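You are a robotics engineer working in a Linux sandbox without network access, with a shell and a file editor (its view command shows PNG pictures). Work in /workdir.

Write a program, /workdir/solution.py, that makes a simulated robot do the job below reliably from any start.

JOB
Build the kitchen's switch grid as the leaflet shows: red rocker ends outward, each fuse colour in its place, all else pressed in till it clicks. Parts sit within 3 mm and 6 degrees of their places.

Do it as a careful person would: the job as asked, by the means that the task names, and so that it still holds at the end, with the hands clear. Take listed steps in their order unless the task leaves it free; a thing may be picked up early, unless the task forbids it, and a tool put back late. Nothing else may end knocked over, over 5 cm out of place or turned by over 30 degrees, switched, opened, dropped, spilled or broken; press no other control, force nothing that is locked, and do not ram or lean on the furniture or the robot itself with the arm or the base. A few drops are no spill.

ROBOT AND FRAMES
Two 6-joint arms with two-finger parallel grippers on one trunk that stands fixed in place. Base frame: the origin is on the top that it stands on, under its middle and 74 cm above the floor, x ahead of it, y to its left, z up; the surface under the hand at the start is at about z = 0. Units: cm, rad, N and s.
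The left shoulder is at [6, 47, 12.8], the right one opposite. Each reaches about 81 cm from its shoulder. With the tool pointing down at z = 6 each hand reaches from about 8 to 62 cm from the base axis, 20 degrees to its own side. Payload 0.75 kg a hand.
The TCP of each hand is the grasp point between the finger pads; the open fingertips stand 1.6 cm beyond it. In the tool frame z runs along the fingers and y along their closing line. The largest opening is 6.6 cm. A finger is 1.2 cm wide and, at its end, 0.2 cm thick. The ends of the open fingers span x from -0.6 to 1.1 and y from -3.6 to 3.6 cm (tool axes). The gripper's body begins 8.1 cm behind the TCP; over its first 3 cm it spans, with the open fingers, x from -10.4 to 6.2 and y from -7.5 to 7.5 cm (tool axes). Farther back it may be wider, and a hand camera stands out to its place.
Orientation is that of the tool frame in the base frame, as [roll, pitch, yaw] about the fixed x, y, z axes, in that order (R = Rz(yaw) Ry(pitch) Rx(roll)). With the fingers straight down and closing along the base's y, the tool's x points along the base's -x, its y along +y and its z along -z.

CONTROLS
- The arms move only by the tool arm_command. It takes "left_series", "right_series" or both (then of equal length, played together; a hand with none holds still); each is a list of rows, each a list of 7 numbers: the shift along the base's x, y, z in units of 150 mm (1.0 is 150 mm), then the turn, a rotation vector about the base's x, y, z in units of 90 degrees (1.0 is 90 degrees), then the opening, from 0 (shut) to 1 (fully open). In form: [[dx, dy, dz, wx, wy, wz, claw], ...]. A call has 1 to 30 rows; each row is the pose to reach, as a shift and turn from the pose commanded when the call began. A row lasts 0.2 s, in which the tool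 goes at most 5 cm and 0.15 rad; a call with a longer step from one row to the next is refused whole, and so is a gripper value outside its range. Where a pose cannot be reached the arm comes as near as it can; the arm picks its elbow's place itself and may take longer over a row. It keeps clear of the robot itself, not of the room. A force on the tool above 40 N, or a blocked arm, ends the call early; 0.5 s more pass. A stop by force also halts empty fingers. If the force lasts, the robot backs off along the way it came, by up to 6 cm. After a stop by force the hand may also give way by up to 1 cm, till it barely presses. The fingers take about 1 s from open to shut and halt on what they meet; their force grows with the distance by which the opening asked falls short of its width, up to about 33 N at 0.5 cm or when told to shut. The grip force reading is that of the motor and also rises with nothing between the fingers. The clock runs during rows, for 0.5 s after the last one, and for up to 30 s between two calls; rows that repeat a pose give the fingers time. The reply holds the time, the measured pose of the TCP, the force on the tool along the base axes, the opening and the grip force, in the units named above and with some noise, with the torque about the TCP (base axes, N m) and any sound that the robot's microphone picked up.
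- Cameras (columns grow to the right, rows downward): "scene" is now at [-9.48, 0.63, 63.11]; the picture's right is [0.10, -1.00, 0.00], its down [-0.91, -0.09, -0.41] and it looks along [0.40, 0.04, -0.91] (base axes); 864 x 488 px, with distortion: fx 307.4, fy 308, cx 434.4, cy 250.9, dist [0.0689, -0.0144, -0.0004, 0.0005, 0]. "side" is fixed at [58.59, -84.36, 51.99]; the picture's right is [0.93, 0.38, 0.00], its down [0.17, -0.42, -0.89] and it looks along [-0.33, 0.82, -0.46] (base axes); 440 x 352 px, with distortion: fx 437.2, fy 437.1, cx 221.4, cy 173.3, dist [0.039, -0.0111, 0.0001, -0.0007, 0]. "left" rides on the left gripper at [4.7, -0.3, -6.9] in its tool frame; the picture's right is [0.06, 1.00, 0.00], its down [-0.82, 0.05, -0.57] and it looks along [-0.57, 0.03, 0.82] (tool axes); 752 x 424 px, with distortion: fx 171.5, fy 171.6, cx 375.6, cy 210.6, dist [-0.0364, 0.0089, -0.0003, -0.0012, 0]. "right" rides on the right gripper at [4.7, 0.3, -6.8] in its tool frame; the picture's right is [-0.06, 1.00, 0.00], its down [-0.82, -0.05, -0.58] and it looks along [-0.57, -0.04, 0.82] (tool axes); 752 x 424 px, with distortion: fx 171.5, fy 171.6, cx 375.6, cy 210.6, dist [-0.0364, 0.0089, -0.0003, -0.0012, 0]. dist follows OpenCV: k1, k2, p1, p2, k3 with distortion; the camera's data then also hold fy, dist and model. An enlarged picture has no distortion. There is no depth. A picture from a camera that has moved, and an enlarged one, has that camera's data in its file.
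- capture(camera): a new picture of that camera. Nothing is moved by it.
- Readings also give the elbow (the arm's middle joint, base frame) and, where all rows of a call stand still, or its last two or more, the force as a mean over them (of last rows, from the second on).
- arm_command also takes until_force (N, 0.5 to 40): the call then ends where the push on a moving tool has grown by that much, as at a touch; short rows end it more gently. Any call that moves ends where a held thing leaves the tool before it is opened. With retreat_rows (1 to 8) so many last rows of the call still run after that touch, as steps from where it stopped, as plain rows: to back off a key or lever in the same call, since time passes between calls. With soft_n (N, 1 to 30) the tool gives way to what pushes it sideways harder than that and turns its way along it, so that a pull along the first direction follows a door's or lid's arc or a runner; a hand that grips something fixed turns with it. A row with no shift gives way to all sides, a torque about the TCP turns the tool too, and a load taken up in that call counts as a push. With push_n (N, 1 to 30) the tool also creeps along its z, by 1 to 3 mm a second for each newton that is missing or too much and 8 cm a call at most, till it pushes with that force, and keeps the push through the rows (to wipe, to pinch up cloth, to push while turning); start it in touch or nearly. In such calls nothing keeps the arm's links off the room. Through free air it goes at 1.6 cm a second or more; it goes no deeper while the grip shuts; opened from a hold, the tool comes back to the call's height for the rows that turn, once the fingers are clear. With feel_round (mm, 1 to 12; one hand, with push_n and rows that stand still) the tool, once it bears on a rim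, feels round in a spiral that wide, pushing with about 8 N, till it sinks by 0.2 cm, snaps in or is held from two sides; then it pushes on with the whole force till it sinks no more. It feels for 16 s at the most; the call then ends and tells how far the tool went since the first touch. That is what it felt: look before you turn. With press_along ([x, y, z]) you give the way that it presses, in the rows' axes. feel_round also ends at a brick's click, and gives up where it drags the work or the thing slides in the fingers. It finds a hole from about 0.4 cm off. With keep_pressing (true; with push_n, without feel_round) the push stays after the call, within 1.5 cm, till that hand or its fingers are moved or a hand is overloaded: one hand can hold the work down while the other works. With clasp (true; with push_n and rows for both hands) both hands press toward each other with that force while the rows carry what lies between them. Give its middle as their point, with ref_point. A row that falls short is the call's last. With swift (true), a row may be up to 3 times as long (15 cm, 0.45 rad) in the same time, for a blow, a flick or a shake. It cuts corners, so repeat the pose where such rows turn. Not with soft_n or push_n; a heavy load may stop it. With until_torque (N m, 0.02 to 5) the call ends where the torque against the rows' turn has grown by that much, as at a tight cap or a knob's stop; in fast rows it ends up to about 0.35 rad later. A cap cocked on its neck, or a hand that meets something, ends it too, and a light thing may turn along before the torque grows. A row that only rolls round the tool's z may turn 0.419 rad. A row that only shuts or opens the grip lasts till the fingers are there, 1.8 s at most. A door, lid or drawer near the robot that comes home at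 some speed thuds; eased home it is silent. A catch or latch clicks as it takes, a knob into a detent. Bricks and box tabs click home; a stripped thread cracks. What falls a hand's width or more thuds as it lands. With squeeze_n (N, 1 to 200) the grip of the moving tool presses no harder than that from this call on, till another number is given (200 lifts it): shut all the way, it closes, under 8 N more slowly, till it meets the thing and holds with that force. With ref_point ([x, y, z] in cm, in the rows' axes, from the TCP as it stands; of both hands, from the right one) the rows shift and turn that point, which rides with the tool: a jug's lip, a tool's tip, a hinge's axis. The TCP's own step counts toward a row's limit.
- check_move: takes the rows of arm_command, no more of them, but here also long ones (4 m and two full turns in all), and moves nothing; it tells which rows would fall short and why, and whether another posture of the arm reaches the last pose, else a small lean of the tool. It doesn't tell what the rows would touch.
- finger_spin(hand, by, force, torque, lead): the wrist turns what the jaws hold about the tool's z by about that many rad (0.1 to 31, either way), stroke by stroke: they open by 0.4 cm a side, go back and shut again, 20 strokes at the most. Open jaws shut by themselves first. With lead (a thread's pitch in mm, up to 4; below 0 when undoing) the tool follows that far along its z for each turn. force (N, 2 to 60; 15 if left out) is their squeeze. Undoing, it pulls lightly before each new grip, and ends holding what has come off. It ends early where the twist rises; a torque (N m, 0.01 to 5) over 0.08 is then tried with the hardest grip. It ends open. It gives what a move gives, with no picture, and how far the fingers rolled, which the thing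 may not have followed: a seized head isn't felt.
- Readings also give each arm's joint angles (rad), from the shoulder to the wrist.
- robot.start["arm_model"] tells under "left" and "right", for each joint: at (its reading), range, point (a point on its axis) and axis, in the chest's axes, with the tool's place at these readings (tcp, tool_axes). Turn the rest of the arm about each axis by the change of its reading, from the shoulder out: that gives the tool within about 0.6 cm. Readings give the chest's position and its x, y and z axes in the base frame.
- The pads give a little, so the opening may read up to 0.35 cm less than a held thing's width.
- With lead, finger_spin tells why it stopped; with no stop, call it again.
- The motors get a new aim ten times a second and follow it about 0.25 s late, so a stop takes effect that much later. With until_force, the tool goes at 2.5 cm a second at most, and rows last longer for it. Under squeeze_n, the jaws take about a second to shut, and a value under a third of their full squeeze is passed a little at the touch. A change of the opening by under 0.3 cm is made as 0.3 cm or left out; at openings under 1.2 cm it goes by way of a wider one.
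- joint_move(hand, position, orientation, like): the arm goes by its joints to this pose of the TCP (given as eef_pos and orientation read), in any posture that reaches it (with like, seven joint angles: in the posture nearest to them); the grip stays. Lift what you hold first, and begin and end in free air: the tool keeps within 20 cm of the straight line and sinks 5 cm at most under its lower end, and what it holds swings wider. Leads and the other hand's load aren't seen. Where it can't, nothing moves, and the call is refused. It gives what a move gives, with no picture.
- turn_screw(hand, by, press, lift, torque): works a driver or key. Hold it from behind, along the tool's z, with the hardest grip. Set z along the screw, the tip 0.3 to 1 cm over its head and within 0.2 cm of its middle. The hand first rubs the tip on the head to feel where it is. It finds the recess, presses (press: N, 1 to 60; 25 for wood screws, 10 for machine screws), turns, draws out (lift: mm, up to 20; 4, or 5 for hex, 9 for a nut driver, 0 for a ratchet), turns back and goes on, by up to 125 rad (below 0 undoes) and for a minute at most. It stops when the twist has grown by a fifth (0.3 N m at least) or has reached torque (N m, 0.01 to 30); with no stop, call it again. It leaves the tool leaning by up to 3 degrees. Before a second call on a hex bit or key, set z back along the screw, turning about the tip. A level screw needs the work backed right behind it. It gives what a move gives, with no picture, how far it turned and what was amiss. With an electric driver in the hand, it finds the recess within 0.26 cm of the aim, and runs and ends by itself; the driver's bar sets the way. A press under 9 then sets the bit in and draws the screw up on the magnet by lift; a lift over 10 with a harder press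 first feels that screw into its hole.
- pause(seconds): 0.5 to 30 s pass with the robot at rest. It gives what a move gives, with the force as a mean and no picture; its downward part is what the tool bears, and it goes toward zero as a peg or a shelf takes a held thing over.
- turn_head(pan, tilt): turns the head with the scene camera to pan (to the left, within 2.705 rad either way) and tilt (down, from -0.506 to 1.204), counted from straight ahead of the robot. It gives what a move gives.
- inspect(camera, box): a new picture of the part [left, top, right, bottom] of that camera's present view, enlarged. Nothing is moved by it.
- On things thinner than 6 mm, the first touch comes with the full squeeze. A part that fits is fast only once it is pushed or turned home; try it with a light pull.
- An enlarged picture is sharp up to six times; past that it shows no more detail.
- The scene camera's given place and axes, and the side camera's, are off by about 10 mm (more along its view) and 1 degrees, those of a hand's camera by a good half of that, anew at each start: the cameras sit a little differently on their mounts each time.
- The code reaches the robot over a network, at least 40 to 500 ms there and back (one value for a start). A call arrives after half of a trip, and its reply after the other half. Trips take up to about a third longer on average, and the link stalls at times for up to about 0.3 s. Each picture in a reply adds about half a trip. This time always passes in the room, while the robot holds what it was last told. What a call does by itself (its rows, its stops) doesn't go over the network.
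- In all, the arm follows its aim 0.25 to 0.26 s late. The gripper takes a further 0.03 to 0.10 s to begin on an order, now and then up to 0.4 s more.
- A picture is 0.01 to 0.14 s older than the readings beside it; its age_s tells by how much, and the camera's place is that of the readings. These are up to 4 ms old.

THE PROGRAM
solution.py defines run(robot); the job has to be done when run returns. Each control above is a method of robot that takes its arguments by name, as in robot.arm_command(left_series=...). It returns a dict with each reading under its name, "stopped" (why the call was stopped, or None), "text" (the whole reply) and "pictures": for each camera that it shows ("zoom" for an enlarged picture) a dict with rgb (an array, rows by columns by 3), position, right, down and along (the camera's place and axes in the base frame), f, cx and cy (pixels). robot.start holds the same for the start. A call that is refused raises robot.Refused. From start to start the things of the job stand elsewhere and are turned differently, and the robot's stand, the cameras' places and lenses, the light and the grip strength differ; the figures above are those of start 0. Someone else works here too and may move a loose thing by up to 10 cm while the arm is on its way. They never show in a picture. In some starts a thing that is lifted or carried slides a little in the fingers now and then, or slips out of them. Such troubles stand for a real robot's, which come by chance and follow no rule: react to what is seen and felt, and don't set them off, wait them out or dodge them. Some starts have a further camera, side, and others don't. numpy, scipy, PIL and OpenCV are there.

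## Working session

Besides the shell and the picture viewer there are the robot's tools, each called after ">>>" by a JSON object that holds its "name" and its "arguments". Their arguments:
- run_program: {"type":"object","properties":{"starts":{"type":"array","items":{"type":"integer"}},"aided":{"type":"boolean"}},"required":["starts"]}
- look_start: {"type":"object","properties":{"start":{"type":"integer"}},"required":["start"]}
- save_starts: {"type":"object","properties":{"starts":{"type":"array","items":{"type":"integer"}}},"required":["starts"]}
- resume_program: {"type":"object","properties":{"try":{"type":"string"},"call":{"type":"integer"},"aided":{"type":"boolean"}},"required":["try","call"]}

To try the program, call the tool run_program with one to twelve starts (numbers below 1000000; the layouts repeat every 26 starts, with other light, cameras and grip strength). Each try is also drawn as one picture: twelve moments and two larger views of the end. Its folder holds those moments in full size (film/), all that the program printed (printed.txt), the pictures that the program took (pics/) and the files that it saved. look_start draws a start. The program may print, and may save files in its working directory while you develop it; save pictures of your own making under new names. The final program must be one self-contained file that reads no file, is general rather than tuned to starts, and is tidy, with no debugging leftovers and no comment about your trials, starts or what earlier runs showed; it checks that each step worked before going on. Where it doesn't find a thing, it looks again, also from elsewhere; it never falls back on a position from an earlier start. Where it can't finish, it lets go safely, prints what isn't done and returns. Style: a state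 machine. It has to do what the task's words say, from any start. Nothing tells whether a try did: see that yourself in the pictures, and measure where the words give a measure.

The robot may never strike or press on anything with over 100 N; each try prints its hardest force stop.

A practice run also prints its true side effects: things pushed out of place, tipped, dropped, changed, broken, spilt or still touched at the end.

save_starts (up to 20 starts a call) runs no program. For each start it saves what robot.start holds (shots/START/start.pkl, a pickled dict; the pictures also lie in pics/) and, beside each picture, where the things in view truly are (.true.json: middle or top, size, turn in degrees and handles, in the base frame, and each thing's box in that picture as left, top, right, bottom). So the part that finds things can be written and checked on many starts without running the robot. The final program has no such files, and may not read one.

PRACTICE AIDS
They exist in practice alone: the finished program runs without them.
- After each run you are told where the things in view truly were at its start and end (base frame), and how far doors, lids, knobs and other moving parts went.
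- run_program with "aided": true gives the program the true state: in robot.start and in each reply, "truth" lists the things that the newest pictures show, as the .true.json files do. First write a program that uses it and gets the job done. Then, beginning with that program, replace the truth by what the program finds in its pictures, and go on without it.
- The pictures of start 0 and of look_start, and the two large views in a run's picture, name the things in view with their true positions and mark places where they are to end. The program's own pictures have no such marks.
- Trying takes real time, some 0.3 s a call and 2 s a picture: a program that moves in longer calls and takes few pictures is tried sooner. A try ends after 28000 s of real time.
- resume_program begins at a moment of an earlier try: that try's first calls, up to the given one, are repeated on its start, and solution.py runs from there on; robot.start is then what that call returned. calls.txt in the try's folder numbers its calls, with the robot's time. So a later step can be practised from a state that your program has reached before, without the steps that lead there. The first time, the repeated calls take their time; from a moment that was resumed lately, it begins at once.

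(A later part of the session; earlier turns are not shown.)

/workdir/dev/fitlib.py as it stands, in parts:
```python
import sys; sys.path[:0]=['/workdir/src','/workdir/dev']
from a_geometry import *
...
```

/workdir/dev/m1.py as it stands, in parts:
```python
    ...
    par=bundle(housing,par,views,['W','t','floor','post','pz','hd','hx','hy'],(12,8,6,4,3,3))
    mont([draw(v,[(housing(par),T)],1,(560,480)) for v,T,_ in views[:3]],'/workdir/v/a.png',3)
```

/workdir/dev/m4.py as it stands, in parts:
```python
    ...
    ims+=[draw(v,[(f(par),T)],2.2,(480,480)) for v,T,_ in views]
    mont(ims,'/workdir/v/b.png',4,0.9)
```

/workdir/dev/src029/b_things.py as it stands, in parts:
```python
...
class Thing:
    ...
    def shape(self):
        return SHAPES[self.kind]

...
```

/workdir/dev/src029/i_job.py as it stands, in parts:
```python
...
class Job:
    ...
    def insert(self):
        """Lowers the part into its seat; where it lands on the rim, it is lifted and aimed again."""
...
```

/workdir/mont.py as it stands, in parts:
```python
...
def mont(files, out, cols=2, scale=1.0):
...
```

>>> {"name": "run_program", "arguments": {"starts": [156,157,158,159,160,161,162,163,164,165,166,167]}}

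```text
start 156: the program ran to its end; ended at 638 s after 449 calls; force stops 0; side effects: none; picture: runs/029_start156/film.png
truly, at the start (base frame, cm): switch housing middle [25.8, -1.3, 3.4], turned 114.0 degrees; fuse carrier middle [42.9, -37.5, 3.0], turned 156.0 degrees; fuse carrier middle [47.6, -16.1, 3.0], turned 25.0 degrees; fuse carrier middle [24.6, -14.0, 0.9], turned -180.0 degrees; fuse carrier middle [16.3, -28.3, 0.6], turned -70.0 degrees; cable grommet middle [27.5, 26.1, 2.0], turned -87.0 degrees; cable grommet middle [18.9, 20.4, 1.3], turned -88.0 degrees; grid frame middle [39.3, 26.7, 2.5], turned -86.0 degrees; switch module middle [28.1, 36.1, 2.4], turned -21.0 degrees; fuse holder middle [27.5, -14.6, 1.8], turned 90.0 degrees; switch module middle [45.3, 13.8, 1.9], turned -98.0 degrees; fuse holder middle [29.4, -24.8, 3.0], turned -90.0 degrees; switch module middle [21.3, 36.9, 2.4], turned -25.0 degrees; fuse holder middle [27.4, -29.5, 2.4], turned -96.0 degrees; switch module middle [25.8, 20.2, 2.4], turned 5.0 degrees; fuse holder middle [29.7, -40.5, 1.8], turned -90.0 degrees
truly, at the end (base frame, cm): switch housing middle [25.8, -1.3, 3.4], turned 114.0 degrees; fuse carrier middle [28.0, 1.1, 6.8], turned -67.0 degrees; fuse carrier middle [29.1, -1.4, 6.8], turned 113.0 degrees; fuse carrier middle [30.2, -4.0, 6.8], turned 114.0 degrees; fuse carrier middle [26.9, 3.8, 6.8], turned -66.0 degrees; cable grommet middle [24.4, 1.8, 2.2], turned -107.0 degrees; cable grommet middle [27.1, -4.5, 2.2], turned -8.0 degrees; grid frame middle [25.8, -1.3, 6.0], turned 113.0 degrees; switch module middle [23.5, -3.9, 6.0], turned 114.0 degrees; fuse holder middle [30.3, -4.0, 5.8], turned -67.0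 degrees; switch module middle [21.2, 1.3, 6.0], turned 114.0 degrees; fuse holder middle [28.0, 1.2, 5.8], turned -67.0 degrees; switch module middle [24.6, -6.4, 6.0], turned 114.0 degrees; fuse holder middle [29.2, -1.4, 5.8], turned -67.0 degrees; switch module middle [22.4, -1.3, 6.0], turned 113.0 degrees; fuse holder middle [26.9, 3.7, 5.8], turned -66.0 degrees
the switch grid is built

start 157: the program ran to its end; ended at 586 s after 428 calls; force stops 0; side effects: none; picture: runs/029_start157/film.png
truly, at the start (base frame, cm): switch housing middle [27.8, 8.1, 3.4], turned -1.0 degrees; fuse carrier middle [31.5, -33.0, 0.6], turned 123.0 degrees; fuse carrier middle [41.9, -6.6, 3.0], turned 115.0 degrees; fuse carrier middle [16.1, -25.8, 0.6], turned -94.0 degrees; fuse carrier middle [21.1, -5.0, 1.8], turned -179.0 degrees; cable grommet middle [38.9, 44.7, 2.0], turned -72.0 degrees; cable grommet middle [42.7, 19.0, 0.8], turned 140.0 degrees; grid frame middle [40.1, 34.5, 2.5], turned -90.0 degrees; switch module middle [24.1, 45.7, 2.4], turned -16.0 degrees; fuse holder middle [29.4, -9.4, 3.0], turned -90.0 degrees; switch module middle [35.2, 20.7, 1.2], turned -85.0 degrees; fuse holder middle [29.4, -14.8, 3.0], turned -90.0 degrees; switch module middle [26.4, 33.7, 2.4], turned 16.0 degrees; fuse holder middle [29.4, -20.2, 3.0], turned -90.0 degrees; switch module middle [19.3, 23.3, 2.0], turned 180.0 degrees; fuse holder middle [29.4, -25.6, 3.0], turned -90.0 degrees
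truly, at the end (base frame, cm): switch housing middle [27.7, 8.0, 3.4], turned -1.0 degrees; fuse carrier middle [29.1, 4.9, 6.8], turned -1.0 degrees; fuse carrier middle [26.3, 4.9, 6.8], turned -1.0 degrees; fuse carrier middle [23.4, 5.0, 6.8], turned -1.0 degrees; fuse carrier middle [31.9, 4.9, 6.8], turned 179.0 degrees; cable grommet middle [24.3, 8.1, 2.2], turned -103.0 degrees; cable grommet middle [31.1, 8.0, 2.2], turned 5.0 degrees; grid frame middle [27.7, 8.0, 6.0], turned -1.0 degrees; switch module middle [26.4, 11.1, 6.0], turned -1.0 degrees; fuse holder middle [23.5, 5.0, 5.8], turned 179.0 degrees; switch module middle [23.6, 11.2, 6.0], turned -1.0 degrees; fuse holder middle [31.9, 4.8, 5.8], turned -1.0 degrees; switch module middle [32.0, 11.0, 6.0], turned -1.0 degrees; fuse holder middle [26.3, 4.9, 5.8], turned -1.0 degrees; switch module middle [29.2, 11.1, 6.0], turned -1.0 degrees; fuse holder middle [29.1, 4.9, 5.8], turned 179.0 degrees
the switch grid is built

start 158: the program ran to its end; ended at 704 s after 536 calls; force stops 0; side effects: none; picture: runs/029_start158/film.png
truly, at the start (base frame, cm): switch housing middle [26.0, -1.0, 3.4], turned 63.0 degrees; fuse carrier middle [23.3, -16.1, 3.0], turned 37.0 degrees; fuse carrier middle [15.6, -26.4, 0.6], turned 26.0 degrees; fuse carrier middle [21.1, -37.8, 3.0], turned -53.0 degrees; fuse carrier middle [26.1, -33.7, 3.0], turned -160.0 degrees; cable grommet middle [37.7, 35.5, 2.0], turned -151.0 degrees; cable grommet middle [28.8, 27.3, 2.0], turned 106.0 degrees; grid frame middle [40.5, 24.5, 2.5], turned -90.0 degrees; switch module middle [21.6, 15.2, 2.4], turned 58.0 degrees; fuse holder middle [35.3, -40.2, 2.0], turned -99.0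 degrees; switch module middle [41.6, 11.3, 1.6], turned -94.0 degrees; fuse holder middle [29.4, -24.8, 3.0], turned -90.0 degrees; switch module middle [19.9, 34.7, 2.0], turned 173.0 degrees; fuse holder middle [34.4, -16.5, 2.4], turned 90.0 degrees; switch module middle [28.0, 37.5, 2.0], turned 100.0 degrees; fuse holder middle [28.7, -42.0, 1.8], turned -107.0 degrees
truly, at the end (base frame, cm): switch housing middle [25.9, -1.2, 3.4], turned 63.0 degrees; fuse carrier middle [26.8, -6.3, 6.8], turned 63.0 degrees; fuse carrier middle [28.1, -3.9, 6.8], turned -117.0 degrees; fuse carrier middle [29.3, -1.4, 6.8], turned 63.0 degrees; fuse carrier middle [30.6, 1.1, 6.8], turned -117.0 degrees; cable grommet middle [27.5, 1.8, 2.2], turned 152.0 degrees; cable grommet middle [24.4, -4.2, 2.2], turned 69.0 degrees; grid frame middle [25.9, -1.2, 6.0], turned 63.0 degrees; switch module middle [22.6, -1.0, 6.0], turned 63.0 degrees; fuse holder middle [30.6, 1.1, 5.8], turned -117.0 degrees; switch module middle [23.9, 1.5, 6.0], turned 63.0 degrees; fuse holder middle [29.3, -1.4, 5.8], turned -117.0 degrees; switch module middle [21.3, -3.5, 6.0], turned 63.0 degrees; fuse holder middle [28.0, -3.8, 5.8], turned -117.0 degrees; switch module middle [25.1, 4.0, 6.0], turned 63.0 degrees; fuse holder middle [26.8, -6.3, 5.8], turned -117.0 degrees
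look_closer: the grommet is not where it was
line_up: the right arm was hindered: stopped in row 8 (right hand): the held thing left the tool; the commanded pose is now the measured one
the switch grid is built

start 159: the program ran to its end; ended at 574 s after 405 calls; force stops 0; side effects: none; picture: runs/029_start159/film.png
truly, at the start (base frame, cm): switch housing middle [32.9, -1.5, 3.4], turned 179.0 degrees; fuse carrier middle [24.0, -16.6, 3.0], turned 69.0 degrees; fuse carrier middle [15.0, -25.8, 1.8], turned -50.0 degrees; fuse carrier middle [25.5, -22.1, 3.0], turned -150.0 degrees; fuse carrier middle [38.2, -13.8, 0.6], turned -126.0 degrees; cable grommet middle [37.4, 35.6, 2.0], turned -155.0 degrees; cable grommet middle [30.9, 36.2, 2.0], turned -153.0 degrees; grid frame middle [36.3, 25.0, 2.5], turned -90.0 degrees; switch module middle [17.3, 35.6, 2.4], turned 90.0 degrees; fuse holder middle [15.5, -15.1, 1.8], turned 117.0 degrees; switch module middle [30.5, 10.7, 2.0], turned -86.0 degrees; fuse holder middle [31.5, -16.1, 2.4], turned 176.0 degrees; switch module middle [19.7, 29.4, 2.4], turned 114.0 degrees; fuse holder middle [24.4, -30.2, 3.0], turned -90.0 degrees; switch module middle [22.7, 14.8, 2.4], turned -73.0 degrees; fuse holder middle [28.5, -40.8, 1.9], turned -102.0 degrees
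truly, at the end (base frame, cm): switch housing middle [32.9, -1.6, 3.4], turned 179.0 degrees; fuse carrier middle [31.5, 1.5, 6.8], turned -1.0 degrees; fuse carrier middle [34.3, 1.4, 6.8], turned 179.0 degrees; fuse carrier middle [37.1, 1.4, 6.8], turned 179.0 degrees; fuse carrier middle [28.7, 1.6, 6.8], turned -1.0 degrees; cable grommet middle [29.5, -1.6, 2.2], turned -141.0 degrees; cable grommet middle [36.3, -1.7, 2.2], turned -140.0 degrees; grid frame middle [32.9, -1.6, 6.0], turned 179.0 degrees; switch module middle [34.2, -4.7, 6.0], turned 179.0 degrees; fuse holder middle [37.1, 1.4, 5.8], turned 179.0 degrees; switch module middle [28.6, -4.6, 6.0], turned 179.0 degrees; fuse holder middle [31.5, 1.5, 5.8], turned -1.0 degrees; switch module middle [37.1, -4.8, 6.0], turned 179.0 degrees; fuse holder middle [28.7, 1.5, 5.8], turned 179.0 degrees; switch module middle [31.4, -4.7, 6.0], turned 179.0 degrees; fuse holder middle [34.3, 1.4, 5.8], turned -1.0 degrees
the switch grid is built

start 160: the program ran to its end; ended at 643 s after 516 calls; force stops 0; side effects: none; picture: runs/029_start160/film.png
truly, at the start (base frame, cm): switch housing middle [31.3, 3.3, 3.4], turned -87.0 degrees; fuse carrier middle [16.4, -11.3, 3.0], turned -141.0 degrees; fuse carrier middle [24.6, -39.3, 0.6], turned 132.0 degrees; fuse carrier middle [12.0, -28.4, 0.6], turned 56.0 degrees; fuse carrier middle [33.3, -32.4, 3.0], turned -151.0 degrees; cable grommet middle [15.0, 21.0, 1.3], turned 94.0 degrees; cable grommet middle [20.6, 32.9, 2.0], turned -22.0 degrees; grid frame middle [35.8, 30.5, 2.5], turned -93.0 degrees; switch module middle [19.4, 39.2, 2.4], turned 159.0 degrees; fuse holder middle [33.0, -9.6, 1.9],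 turned 80.0 degrees; switch module middle [33.3, 41.8, 2.4], turned -149.0 degrees; fuse holder middle [15.6, -35.6, 1.8], turned -151.0 degrees; switch module middle [29.8, 17.7, 1.9], turned -82.0 degrees; fuse holder middle [23.4, -27.2, 2.4], turned 35.0 degrees; switch module middle [27.2, 41.9, 2.4], turned -167.0 degrees; fuse holder middle [23.1, -12.4, 2.4], turned 172.0 degrees
truly, at the end (base frame, cm): switch housing middle [31.1, 3.7, 3.4], turned -87.0 degrees; fuse carrier middle [28.2, 2.1, 6.8], turned 93.0 degrees; fuse carrier middle [27.9, 5.0, 6.8], turned -87.0 degrees; fuse carrier middle [27.8, 7.8, 6.8], turned -87.0 degrees; fuse carrier middle [28.3, -0.7, 6.8], turned -87.0 degrees; cable grommet middle [31.3, 0.3, 2.2], turned -91.0 degrees; cable grommet middle [31.0, 7.1, 2.2], turned -34.0 degrees; grid frame middle [31.1, 3.7, 6.0], turned -87.0 degrees; switch module middle [34.3, 2.5, 6.0], turned -87.0 degrees; fuse holder middle [28.0, 4.9, 5.8], turned -87.0 degrees; switch module middle [34.0, 8.1, 6.0], turned -87.0 degrees; fuse holder middle [27.8, 7.7, 5.8], turned -87.0 degrees; switch module middle [34.5, -0.3, 6.0], turned -87.0 degrees; fuse holder middle [28.1, 2.1, 5.8], turned -87.0 degrees; switch module middle [34.1, 5.3, 6.0], turned -87.0 degrees; fuse holder middle [28.3, -0.7, 5.8], turned -87.0 degrees
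the switch grid is built

start 161: the program ran to its end; ended at 566 s after 383 calls; force stops 0; side effects: none; picture: runs/029_start161/film.png
truly, at the start (base frame, cm): switch housing middle [28.8, 4.1, 3.4], turned -92.0 degrees; fuse carrier middle [23.1, -25.5, 3.0], turned -169.0 degrees; fuse carrier middle [14.9, -18.3, 1.8], turned 27.0 degrees; fuse carrier middle [29.5, -33.4, 3.0], turned 2.0 degrees; fuse carrier middle [11.2, -21.9, 0.6], turned -6.0 degrees; cable grommet middle [17.5, 19.1, 2.0], turned 44.0 degrees; cable grommet middle [16.8, 24.2, 2.0], turned 52.0 degrees; grid frame middle [34.6, 28.8, 2.5], turned -89.0 degrees; switch module middle [20.3, 30.4, 2.4], turned 94.0 degrees; fuse holder middle [24.4, -14.4, 3.0], turned -90.0 degrees; switch module middle [33.7, 41.6, 2.0], turned 82.0 degrees; fuse holder middle [14.1, -29.0, 1.7], turned -177.0 degrees; switch module middle [34.8, 18.1, 2.4], turned 63.0 degrees; fuse holder middle [33.6, -9.2, 1.8], turned 106.0 degrees; switch module middle [23.5, 20.4, 3.2], turned -89.0 degrees; fuse holder middle [22.8, -31.2, 2.4], turned 156.0 degrees
truly, at the end (base frame, cm): switch housing middle [28.7, 4.2, 3.4], turned -92.0 degrees; fuse carrier middle [25.8, 8.4, 6.8], turned -92.0 degrees; fuse carrier middle [25.7, 5.6, 6.8], turned 88.0 degrees; fuse carrier middle [25.5, 2.9, 6.8], turned 88.0 degrees; fuse carrier middle [25.4, 0.0, 6.8], turned -92.0 degrees; cable grommet middle [28.8, 7.6, 2.2], turned 43.0 degrees; cable grommet middle [28.6, 0.8, 2.2], turned 36.0 degrees; grid frame middle [28.7, 4.2, 6.0], turned -92.0 degrees; switch module middle [31.8, 5.5, 6.0], turned -92.0 degrees; fuse holder middle [25.5, 2.9, 5.8], turned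 -91.0 degrees; switch module middle [31.7, -0.1, 6.0], turned -92.0 degrees; fuse holder middle [25.6, 5.7, 5.8], turned -92.0 degrees; switch module middle [31.9, 8.3, 6.0], turned -92.0 degrees; fuse holder middle [25.7, 8.5, 5.8], turned -92.0 degrees; switch module middle [31.8, 2.7, 6.0], turned -92.0 degrees; fuse holder middle [25.5, 0.1, 5.8], turned -92.0 degrees
the switch grid is built

start 162: the program ran to its end; ended at 602 s after 350 calls; force stops 0; side effects: none; picture: runs/029_start162/film.png
truly, at the start (base frame, cm): switch housing middle [35.5, -1.8, 3.4], turned 108.0 degrees; fuse carrier middle [23.2, -40.0, 1.8], turned -46.0 degrees; fuse carrier middle [35.0, -16.3, 3.0], turned -73.0 degrees; fuse carrier middle [41.4, -38.5, 3.0], turned -143.0 degrees; fuse carrier middle [41.4, -16.6, 3.0], turned 33.0 degrees; cable grommet middle [32.3, 35.0, 2.0], turned -94.0 degrees; cable grommet middle [40.8, 35.4, 2.0], turned 178.0 degrees; grid frame middle [40.5, 24.5, 2.5], turned -90.0 degrees; switch module middle [29.7, 28.3, 2.4], turned -41.0 degrees; fuse holder middle [29.4, -19.4, 3.0], turned -90.0 degrees; switch module middle [20.5, 37.0, 1.9], turned 86.0 degrees; fuse holder middle [29.4, -24.8, 3.0], turned -90.0 degrees; switch module middle [22.7, 14.9, 2.4], turned 123.0 degrees; fuse holder middle [29.4, -30.2, 3.0], turned -90.0 degrees; switch module middle [35.7, 11.6, 1.8], turned -90.0 degrees; fuse holder middle [19.1, -24.1, 1.8], turned -148.0 degrees
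truly, at the end (base frame, cm): switch housing middle [35.4, -1.8, 3.4], turned 107.0 degrees; fuse carrier middle [37.9, 0.4, 6.8], turned -72.0 degrees; fuse carrier middle [38.8, -2.2, 6.8], turned 107.0 degrees; fuse carrier middle [39.6, -4.9, 6.8], turned -73.0 degrees; fuse carrier middle [37.1, 3.1, 6.8], turned -72.0 degrees; cable grommet middle [36.4, -5.1, 2.2], turned -137.0 degrees; cable grommet middle [34.4, 1.4, 2.2], turned 152.0 degrees; grid frame middle [35.4, -1.8, 6.0], turned 108.0 degrees; switch module middle [33.7, -6.8, 6.0], turned 107.0 degrees; fuse holder middle [39.6, -4.9, 5.8], turned -73.0 degrees; switch module middle [32.9, -4.1, 6.0], turned 108.0 degrees; fuse holder middle [38.8, -2.2, 5.8], turned -73.0 degrees; switch module middle [31.2, 1.3, 6.0], turned 107.0 degrees; fuse holder middle [38.0, 0.4, 5.8], turned 107.0 degrees; switch module middle [32.1, -1.4, 6.0], turned 108.0 degrees; fuse holder middle [37.1, 3.1, 5.8], turned -72.0 degrees
the switch grid is built

start 163: the program ran to its end; ended at 741 s after 500 calls; force stops 0; side effects: none; picture: runs/029_start163/film.png
truly, at the start (base frame, cm): switch housing middle [32.9, -1.8, 3.4], turned -91.0 degrees; fuse carrier middle [29.1, -26.4, 3.0], turned -7.0 degrees; fuse carrier middle [27.0, -17.4, 3.0], turned 14.0 degrees; fuse carrier middle [21.1, -34.9, 3.0], turned -38.0 degrees; fuse carrier middle [14.9, -28.5, 0.9], turned -111.0 degrees; cable grommet middle [39.2, 9.0, 0.8], turned 81.0 degrees; cable grommet middle [19.9, 19.0, 1.0], turned 7.0 degrees; grid frame middle [40.5, 24.5, 2.5], turned -90.0 degrees; switch module middle [27.4, 29.8, 2.4], turned -37.0 degrees; fuse holder middle [29.4, -22.1, 2.4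], turned 105.0 degrees; switch module middle [34.0, 10.7, 1.2], turned 102.0 degrees; fuse holder middle [36.3, -38.8, 2.4], turned 118.0 degrees; switch module middle [36.3, 37.7, 1.9], turned 65.0 degrees; fuse holder middle [29.0, -32.5, 2.4], turned 138.0 degrees; switch module middle [25.4, 19.7, 2.4], turned 88.0 degrees; fuse holder middle [36.0, -14.5, 2.0], turned 79.0 degrees
truly, at the end (base frame, cm): switch housing middle [32.8, -1.9, 3.4], turned -91.0 degrees; fuse carrier middle [29.7, -3.2, 6.8], turned 89.0 degrees; fuse carrier middle [29.8, -0.4, 6.8], turned 88.0 degrees; fuse carrier middle [29.8, 2.4, 6.8], turned -91.0 degrees; fuse carrier middle [29.6, -6.0, 6.8], turned 88.0 degrees; cable grommet middle [32.8, -5.3, 2.2], turned 2.0 degrees; cable grommet middle [32.9, 1.5, 2.2], turned 128.0 degrees; grid frame middle [32.8, -1.9, 6.0], turned -92.0 degrees; switch module middle [35.8, -6.2, 6.0], turned -91.0 degrees; fuse holder middle [29.6, -6.0, 5.8], turned -91.0 degrees; switch module middle [35.9, -3.4, 6.0], turned -91.0 degrees; fuse holder middle [29.8, -0.4, 5.8], turned -91.0 degrees; switch module middle [36.0, 2.2, 6.0], turned -91.0 degrees; fuse holder middle [29.7, -3.2, 5.8], turned -91.0 degrees; switch module middle [35.9, -0.5, 6.0], turned -92.0 degrees; fuse holder middle [29.8, 2.4, 5.8], turned -91.0 degrees
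line_up: the right arm was hindered: stopped in row 18 (right hand): the held thing left the tool; the commanded pose is now the measured one
the switch grid is built

start 164: the program ran to its end; ended at 518 s after 370 calls; force stops 0; side effects: none; picture: runs/029_start164/film.png
truly, at the start (base frame, cm): switch housing middle [29.7, 4.7, 3.4], turned -1.0 degrees; fuse carrier middle [22.5, -29.3, 3.0], turned 9.0 degrees; fuse carrier middle [16.1, -14.7, 3.0], turned -91.0 degrees; fuse carrier middle [31.9, -10.3, 1.8], turned 23.0 degrees; fuse carrier middle [20.0, -15.7, 3.0], turned 31.0 degrees; cable grommet middle [21.1, 36.8, 2.0], turned 79.0 degrees; cable grommet middle [22.2, 28.0, 2.0], turned -89.0 degrees; grid frame middle [35.5, 29.5, 2.5], turned -90.0 degrees; switch module middle [14.7, 28.0, 2.0], turned 170.0 degrees; fuse holder middle [20.8, -20.3, 2.4], turned -112.0 degrees; switch module middle [24.2, 32.2, 3.2], turned -90.0 degrees; fuse holder middle [31.7, -36.2, 1.7], turned -91.0 degrees; switch module middle [18.4, 20.6, 2.4], turned 31.0 degrees; fuse holder middle [21.6, -25.5, 3.0], turned -91.0 degrees; switch module middle [32.6, 42.6, 1.9], turned 72.0 degrees; fuse holder middle [23.7, -33.7, 2.4], turned -91.0 degrees
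truly, at the end (base frame, cm): switch housing middle [29.7, 4.6, 3.4], turned -1.0 degrees; fuse carrier middle [25.4, 1.6, 6.8], turned -2.0 degrees; fuse carrier middle [28.2, 1.5, 6.8], turned 179.0 degrees; fuse carrier middle [31.0, 1.5, 6.8], turned 1.0 degrees; fuse carrier middle [33.8, 1.4, 6.8], turned 179.0 degrees; cable grommet middle [33.1, 4.5, 2.2], turned 93.0 degrees; cable grommet middle [26.3, 4.7, 2.2], turned -45.0 degrees; grid frame middle [29.7, 4.6, 6.0], turned -1.0 degrees; switch module middle [28.4, 7.7, 6.0], turned -1.0 degrees; fuse holder middle [31.0, 1.5, 5.8], turned -1.0 degrees; switch module middle [34.0, 7.6, 6.0], turned -2.0 degrees; fuse holder middle [33.8, 1.4, 5.8], turned -1.0 degrees; switch module middle [31.2, 7.6, 6.0], turned -1.0 degrees; fuse holder middle [28.2, 1.5, 5.8], turned 179.0 degrees; switch module middle [25.5, 7.8, 6.0], turned -1.0 degrees; fuse holder middle [25.4, 1.6, 5.8], turned 179.0 degrees
the switch grid is built

start 165: the program ran to its end; ended at 881 s after 478 calls; force stops 0; side effects: none; picture: runs/029_start165/film.png
truly, at the start (base frame, cm): switch housing middle [31.6, 3.2, 3.4], turned -88.0 degrees; fuse carrier middle [47.5, -6.0, 0.6], turned 64.0 degrees; fuse carrier middle [25.6, -9.2, 0.6], turned -49.0 degrees; fuse carrier middle [32.3, -35.0, 1.8], turned 39.0 degrees; fuse carrier middle [24.7, -40.1, 0.6], turned 65.0 degrees; cable grommet middle [29.7, 26.4, 2.0], turned 124.0 degrees; cable grommet middle [26.0, 32.2, 2.0], turned 38.0 degrees; grid frame middle [40.5, 29.5, 2.5], turned -90.0 degrees; switch module middle [38.0, 43.7, 2.0], turned 95.0 degrees; fuse holder middle [30.5, -10.1, 2.1], turned 82.0 degrees; switch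 module middle [19.4, 17.8, 1.9], turned -136.0 degrees; fuse holder middle [29.4, -19.8, 3.0], turned -90.0 degrees; switch module middle [40.0, 16.5, 2.0], turned -101.0 degrees; fuse holder middle [29.4, -25.2, 3.0], turned -90.0 degrees; switch module middle [28.2, 16.4, 2.0], turned -109.0 degrees; fuse holder middle [36.1, -7.7, 1.8], turned 96.0 degrees
truly, at the end (base frame, cm): switch housing middle [31.5, 3.3, 3.4], turned -88.0 degrees; fuse carrier middle [28.2, 7.4, 6.8], turned 92.0 degrees; fuse carrier middle [28.4, 4.6, 6.8], turned -88.0 degrees; fuse carrier middle [28.5, 1.7, 6.8], turned 92.0 degrees; fuse carrier middle [28.6, -1.1, 6.8], turned -88.0 degrees; cable grommet middle [31.4, 6.7, 2.2], turned 110.0 degrees; cable grommet middle [31.7, -0.1, 2.2], turned -4.0 degrees; grid frame middle [31.5, 3.3, 6.0], turned -88.0 degrees; switch module middle [34.7, 2.0, 6.0], turned -88.0 degrees; fuse holder middle [28.3, 7.4, 5.8], turned -88.0 degrees; switch module middle [34.5, 7.6, 6.0], turned -88.0 degrees; fuse holder middle [28.5, 1.8, 5.8], turned -88.0 degrees; switch module middle [34.8, -0.8, 6.0], turned -87.0 degrees; fuse holder middle [28.6, -1.0, 5.8], turned -88.0 degrees; switch module middle [34.6, 4.8, 6.0], turned -88.0 degrees; fuse holder middle [28.4, 4.6, 5.8], turned 93.0 degrees
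look_closer: the grommet is not where it was
the switch grid is built

start 166: the program ran to its end; ended at 574 s after 421 calls; force stops 1, the hardest at 40 N; side effects: none; picture: runs/029_start166/film.png
truly, at the start (base frame, cm): switch housing middle [25.0, 7.5, 3.4], turned -82.0 degrees; fuse carrier middle [16.9, -11.6, 0.6], turned -96.0 degrees; fuse carrier middle [30.1, -30.6, 0.9], turned 67.0 degrees; fuse carrier middle [33.1, -27.9, 3.0], turned -114.0 degrees; fuse carrier middle [38.2, -7.7, 3.0], turned -172.0 degrees; cable grommet middle [31.7, 46.9, 1.2], turned -177.0 degrees; cable grommet middle [34.9, 23.3, 2.0], turned 176.0 degrees; grid frame middle [40.5, 34.5, 2.5], turned -90.0 degrees; switch module middle [26.1, 42.9, 2.4], turned -149.0 degrees; fuse holder middle [29.0, -9.1, 3.0], turned -94.0 degrees; switch module middle [36.2, 45.3, 2.4], turned 20.0 degrees; fuse holder middle [28.7, -14.5, 3.0], turned -94.0 degrees; switch module middle [24.0, 24.8, 2.4], turned -11.0 degrees; fuse holder middle [28.3, -19.9, 3.0], turned -94.0 degrees; switch module middle [21.6, 32.4, 2.4], turned 143.0 degrees; fuse holder middle [37.7, -28.9, 2.4], turned 1.0 degrees
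truly, at the end (base frame, cm): switch housing middle [25.0, 7.6, 3.4], turned -82.0 degrees; fuse carrier middle [21.2, 11.3, 6.8], turned 98.0 degrees; fuse carrier middle [21.7, 8.5, 6.8], turned 98.0 degrees; fuse carrier middle [22.1, 5.7, 6.8], turned -82.0 degrees; fuse carrier middle [22.5, 2.9, 6.8], turned -82.0 degrees; cable grommet middle [24.5, 10.9, 2.2], turned -132.0 degrees; cable grommet middle [25.4, 4.2, 2.2], turned 155.0 degrees; grid frame middle [25.0, 7.6, 6.0], turned -82.0 degrees; switch module middle [28.2, 6.6, 6.0], turned -81.0 degrees; fuse holder middle [22.5, 3.0, 5.8], turned -82.0 degrees; switch module middle [27.4, 12.2, 6.0], turned -82.0 degrees; fuse holder middle [22.1, 5.7, 5.8], turned -82.0 degrees; switch module middle [27.8, 9.4, 6.0], turned -82.0 degrees; fuse holder middle [21.7, 8.5, 5.8], turned -82.0 degrees; switch module middle [28.6, 3.8, 6.0], turned -82.0 degrees; fuse holder middle [21.3, 11.3, 5.8], turned 98.0 degrees
the switch grid is built

start 167: the program ran to its end; ended at 751 s after 421 calls; force stops 0; side effects: none; picture: runs/029_start167/film.png
truly, at the start (base frame, cm): switch housing middle [23.9, -0.9, 3.4], turned -174.0 degrees; fuse carrier middle [23.8, -30.2, 3.0], turned -90.0 degrees; fuse carrier middle [46.3, -10.5, 0.6], turned -31.0 degrees; fuse carrier middle [21.1, -36.8, 3.0], turned -157.0 degrees; fuse carrier middle [27.1, -44.9, 0.6], turned 50.0 degrees; cable grommet middle [21.4, 33.0, 2.0], turned -127.0 degrees; cable grommet middle [39.2, 37.1, 1.3], turned 173.0 degrees; grid frame middle [40.5, 24.5, 2.5], turned -90.0 degrees; switch module middle [28.4, 35.6, 2.4], turned -145.0 degrees; fuse holder middle [30.0, -16.4, 2.4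], turned 161.0 degrees; switch module middle [29.2, 27.2, 3.2], turned -90.0 degrees; fuse holder middle [29.4, -24.8, 3.0], turned -90.0 degrees; switch module middle [39.7, 11.4, 1.7], turned -90.0 degrees; fuse holder middle [19.0, -29.6, 1.2], turned 2.0 degrees; switch module middle [22.6, 16.6, 2.4], turned -21.0 degrees; fuse holder middle [42.2, -14.6, 2.0], turned 98.0 degrees
truly, at the end (base frame, cm): switch housing middle [23.9, -0.9, 3.4], turned -174.0 degrees; fuse carrier middle [22.2, 2.0, 6.8], turned -174.0 degrees; fuse carrier middle [25.0, 2.3, 6.8], turned -174.0 degrees; fuse carrier middle [27.7, 2.6, 6.8], turned -174.0 degrees; fuse carrier middle [19.4, 1.7, 6.8], turned -174.0 degrees; cable grommet middle [20.5, -1.3, 2.2], turned -106.0 degrees; cable grommet middle [27.3, -0.6, 2.2], turned -46.0 degrees; grid frame middle [23.9, -0.9, 6.0], turned -174.0 degrees; switch module middle [22.8, -4.1, 6.0], turned -174.0 degrees; fuse holder middle [27.8, 2.6, 5.8], turned 6.0 degrees; switch module middle [20.0, -4.5, 6.0], turned -174.0 degrees; fuse holder middle [25.0, 2.3, 5.8], turned -174.0 degrees; switch module middle [28.4, -3.6, 6.0], turned -175.0 degrees; fuse holder middle [22.2, 2.0, 5.8], turned -174.0 degrees; switch module middle [25.6, -3.9, 6.0], turned -174.0 degrees; fuse holder middle [19.4, 1.7, 5.8], turned -174.0 degrees
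the switch grid is built
```

```bash
cd /workdir; ls runs/029_start156 runs/029_start156/film; ls runs/029_start156/pics | tail -4; python -c "
import cv2;print(cv2.imread('runs/029_start156/film.png').shape)"; tail -3 runs/029_start156/calls.txt | cut -c1-300; cat dev/mont.py; grep -n -i -E "stop|limit" runs/029_start166/calls.txt | cut -c1-250 | head
```

```text
runs/029_start156:
calls.txt
film
film.png
pics
printed.txt
solution.py

runs/029_start156/film:
00_0s.png
01_32s.png
02_56s.png
03_100s.png
04_129s.png
05_161s.png
06_200s.png
07_248s.png
08_308s.png
09_425s.png
10_527s.png
11_638s.png
484_zoom.json
484_zoom.png
488_zoom.json
488_zoom.png
(1000, 1280, 3)
447 633.2 s arm_command
448 635.1 s arm_command
449 637.6 s arm_command
import sys, cv2, numpy as np
def mont(files, out, cols=2, scale=1.0):
    ims=[cv2.imread(f) if isinstance(f,str) else f for f in files]
    ims=[cv2.resize(i,None,fx=scale,fy=scale,interpolation=cv2.INTER_AREA if scale<1 else cv2.INTER_CUBIC) for i in ims]
    h=max(i.shape[0] for i in ims); w=max(i.shape[1] for i in ims)
    rows=(len(ims)+cols-1)//cols
    M=np.zeros((rows*h,cols*w,3),np.uint8)
    for k,i in enumerate(ims):
        M[k//cols*h:k//cols*h+i.shape[0],k%cols*w:k%cols*w+i.shape[1]]=i
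    cv2.imwrite(out,M)
if __name__=='__main__':
    mont(sys.argv[4:],sys.argv[1],int(sys.argv[2]),float(sys.argv[3]))
```

View /workdir/runs/029_start166/film.png

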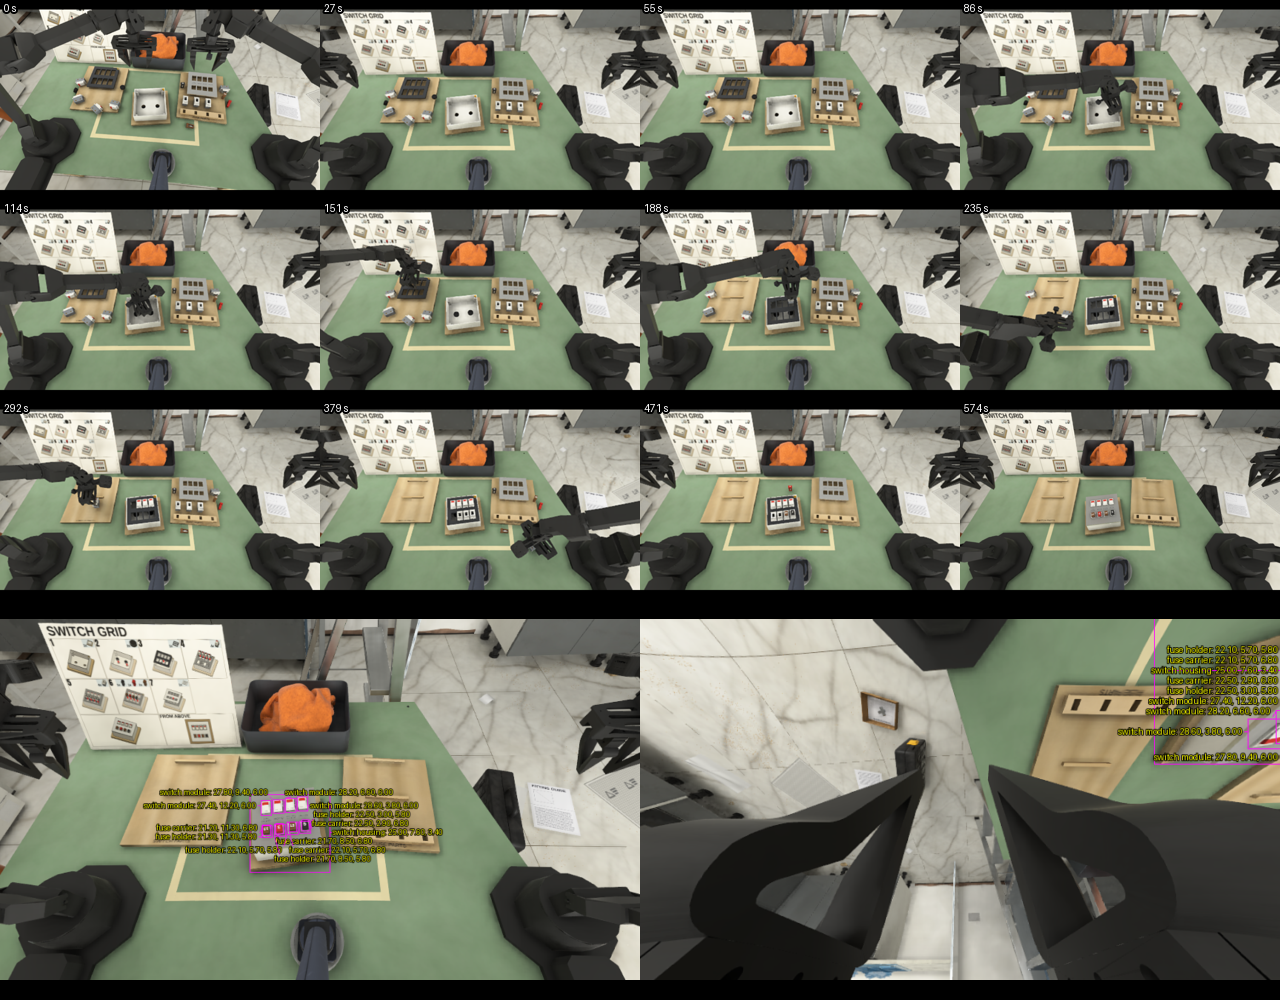

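```bash
cd /workdir; cat > dev/ends.py <<'E'
# ends.py WAVE : the housing in the last film frame, and the last hand picture, of each try
import sys,glob,cv2,numpy as np; sys.path.insert(0,'/workdir/dev')
from mont import mont
A,B=[],[]
for d in sorted(glob.glob(f'/workdir/runs/{sys.argv[1]}_start*')):
    im=cv2.imread(sorted(glob.glob(d+'/film/*.png'))[-1]); h,w=im.shape[:2]
    c=cv2.resize(im[int(h*.36):int(h*.76),int(w*.36):int(w*.62)],None,fx=1500/w,fy=1500/w,interpolation=cv2.INTER_CUBIC)
    z=cv2.imread(sorted(glob.glob(d+'/pics/*_zoom.png'))[-1])
    for i in (c,z): cv2.putText(i,d.split('start')[-1],(5,24),0,0.8,(0,255,255),2)
    A.append(c); B.append(z)
mont(A,'/workdir/v/a.png',4,1); mont(B,'/workdir/v/b.png',3,0.7)
E
python dev/ends.py 029
```

```text
(no output)
```

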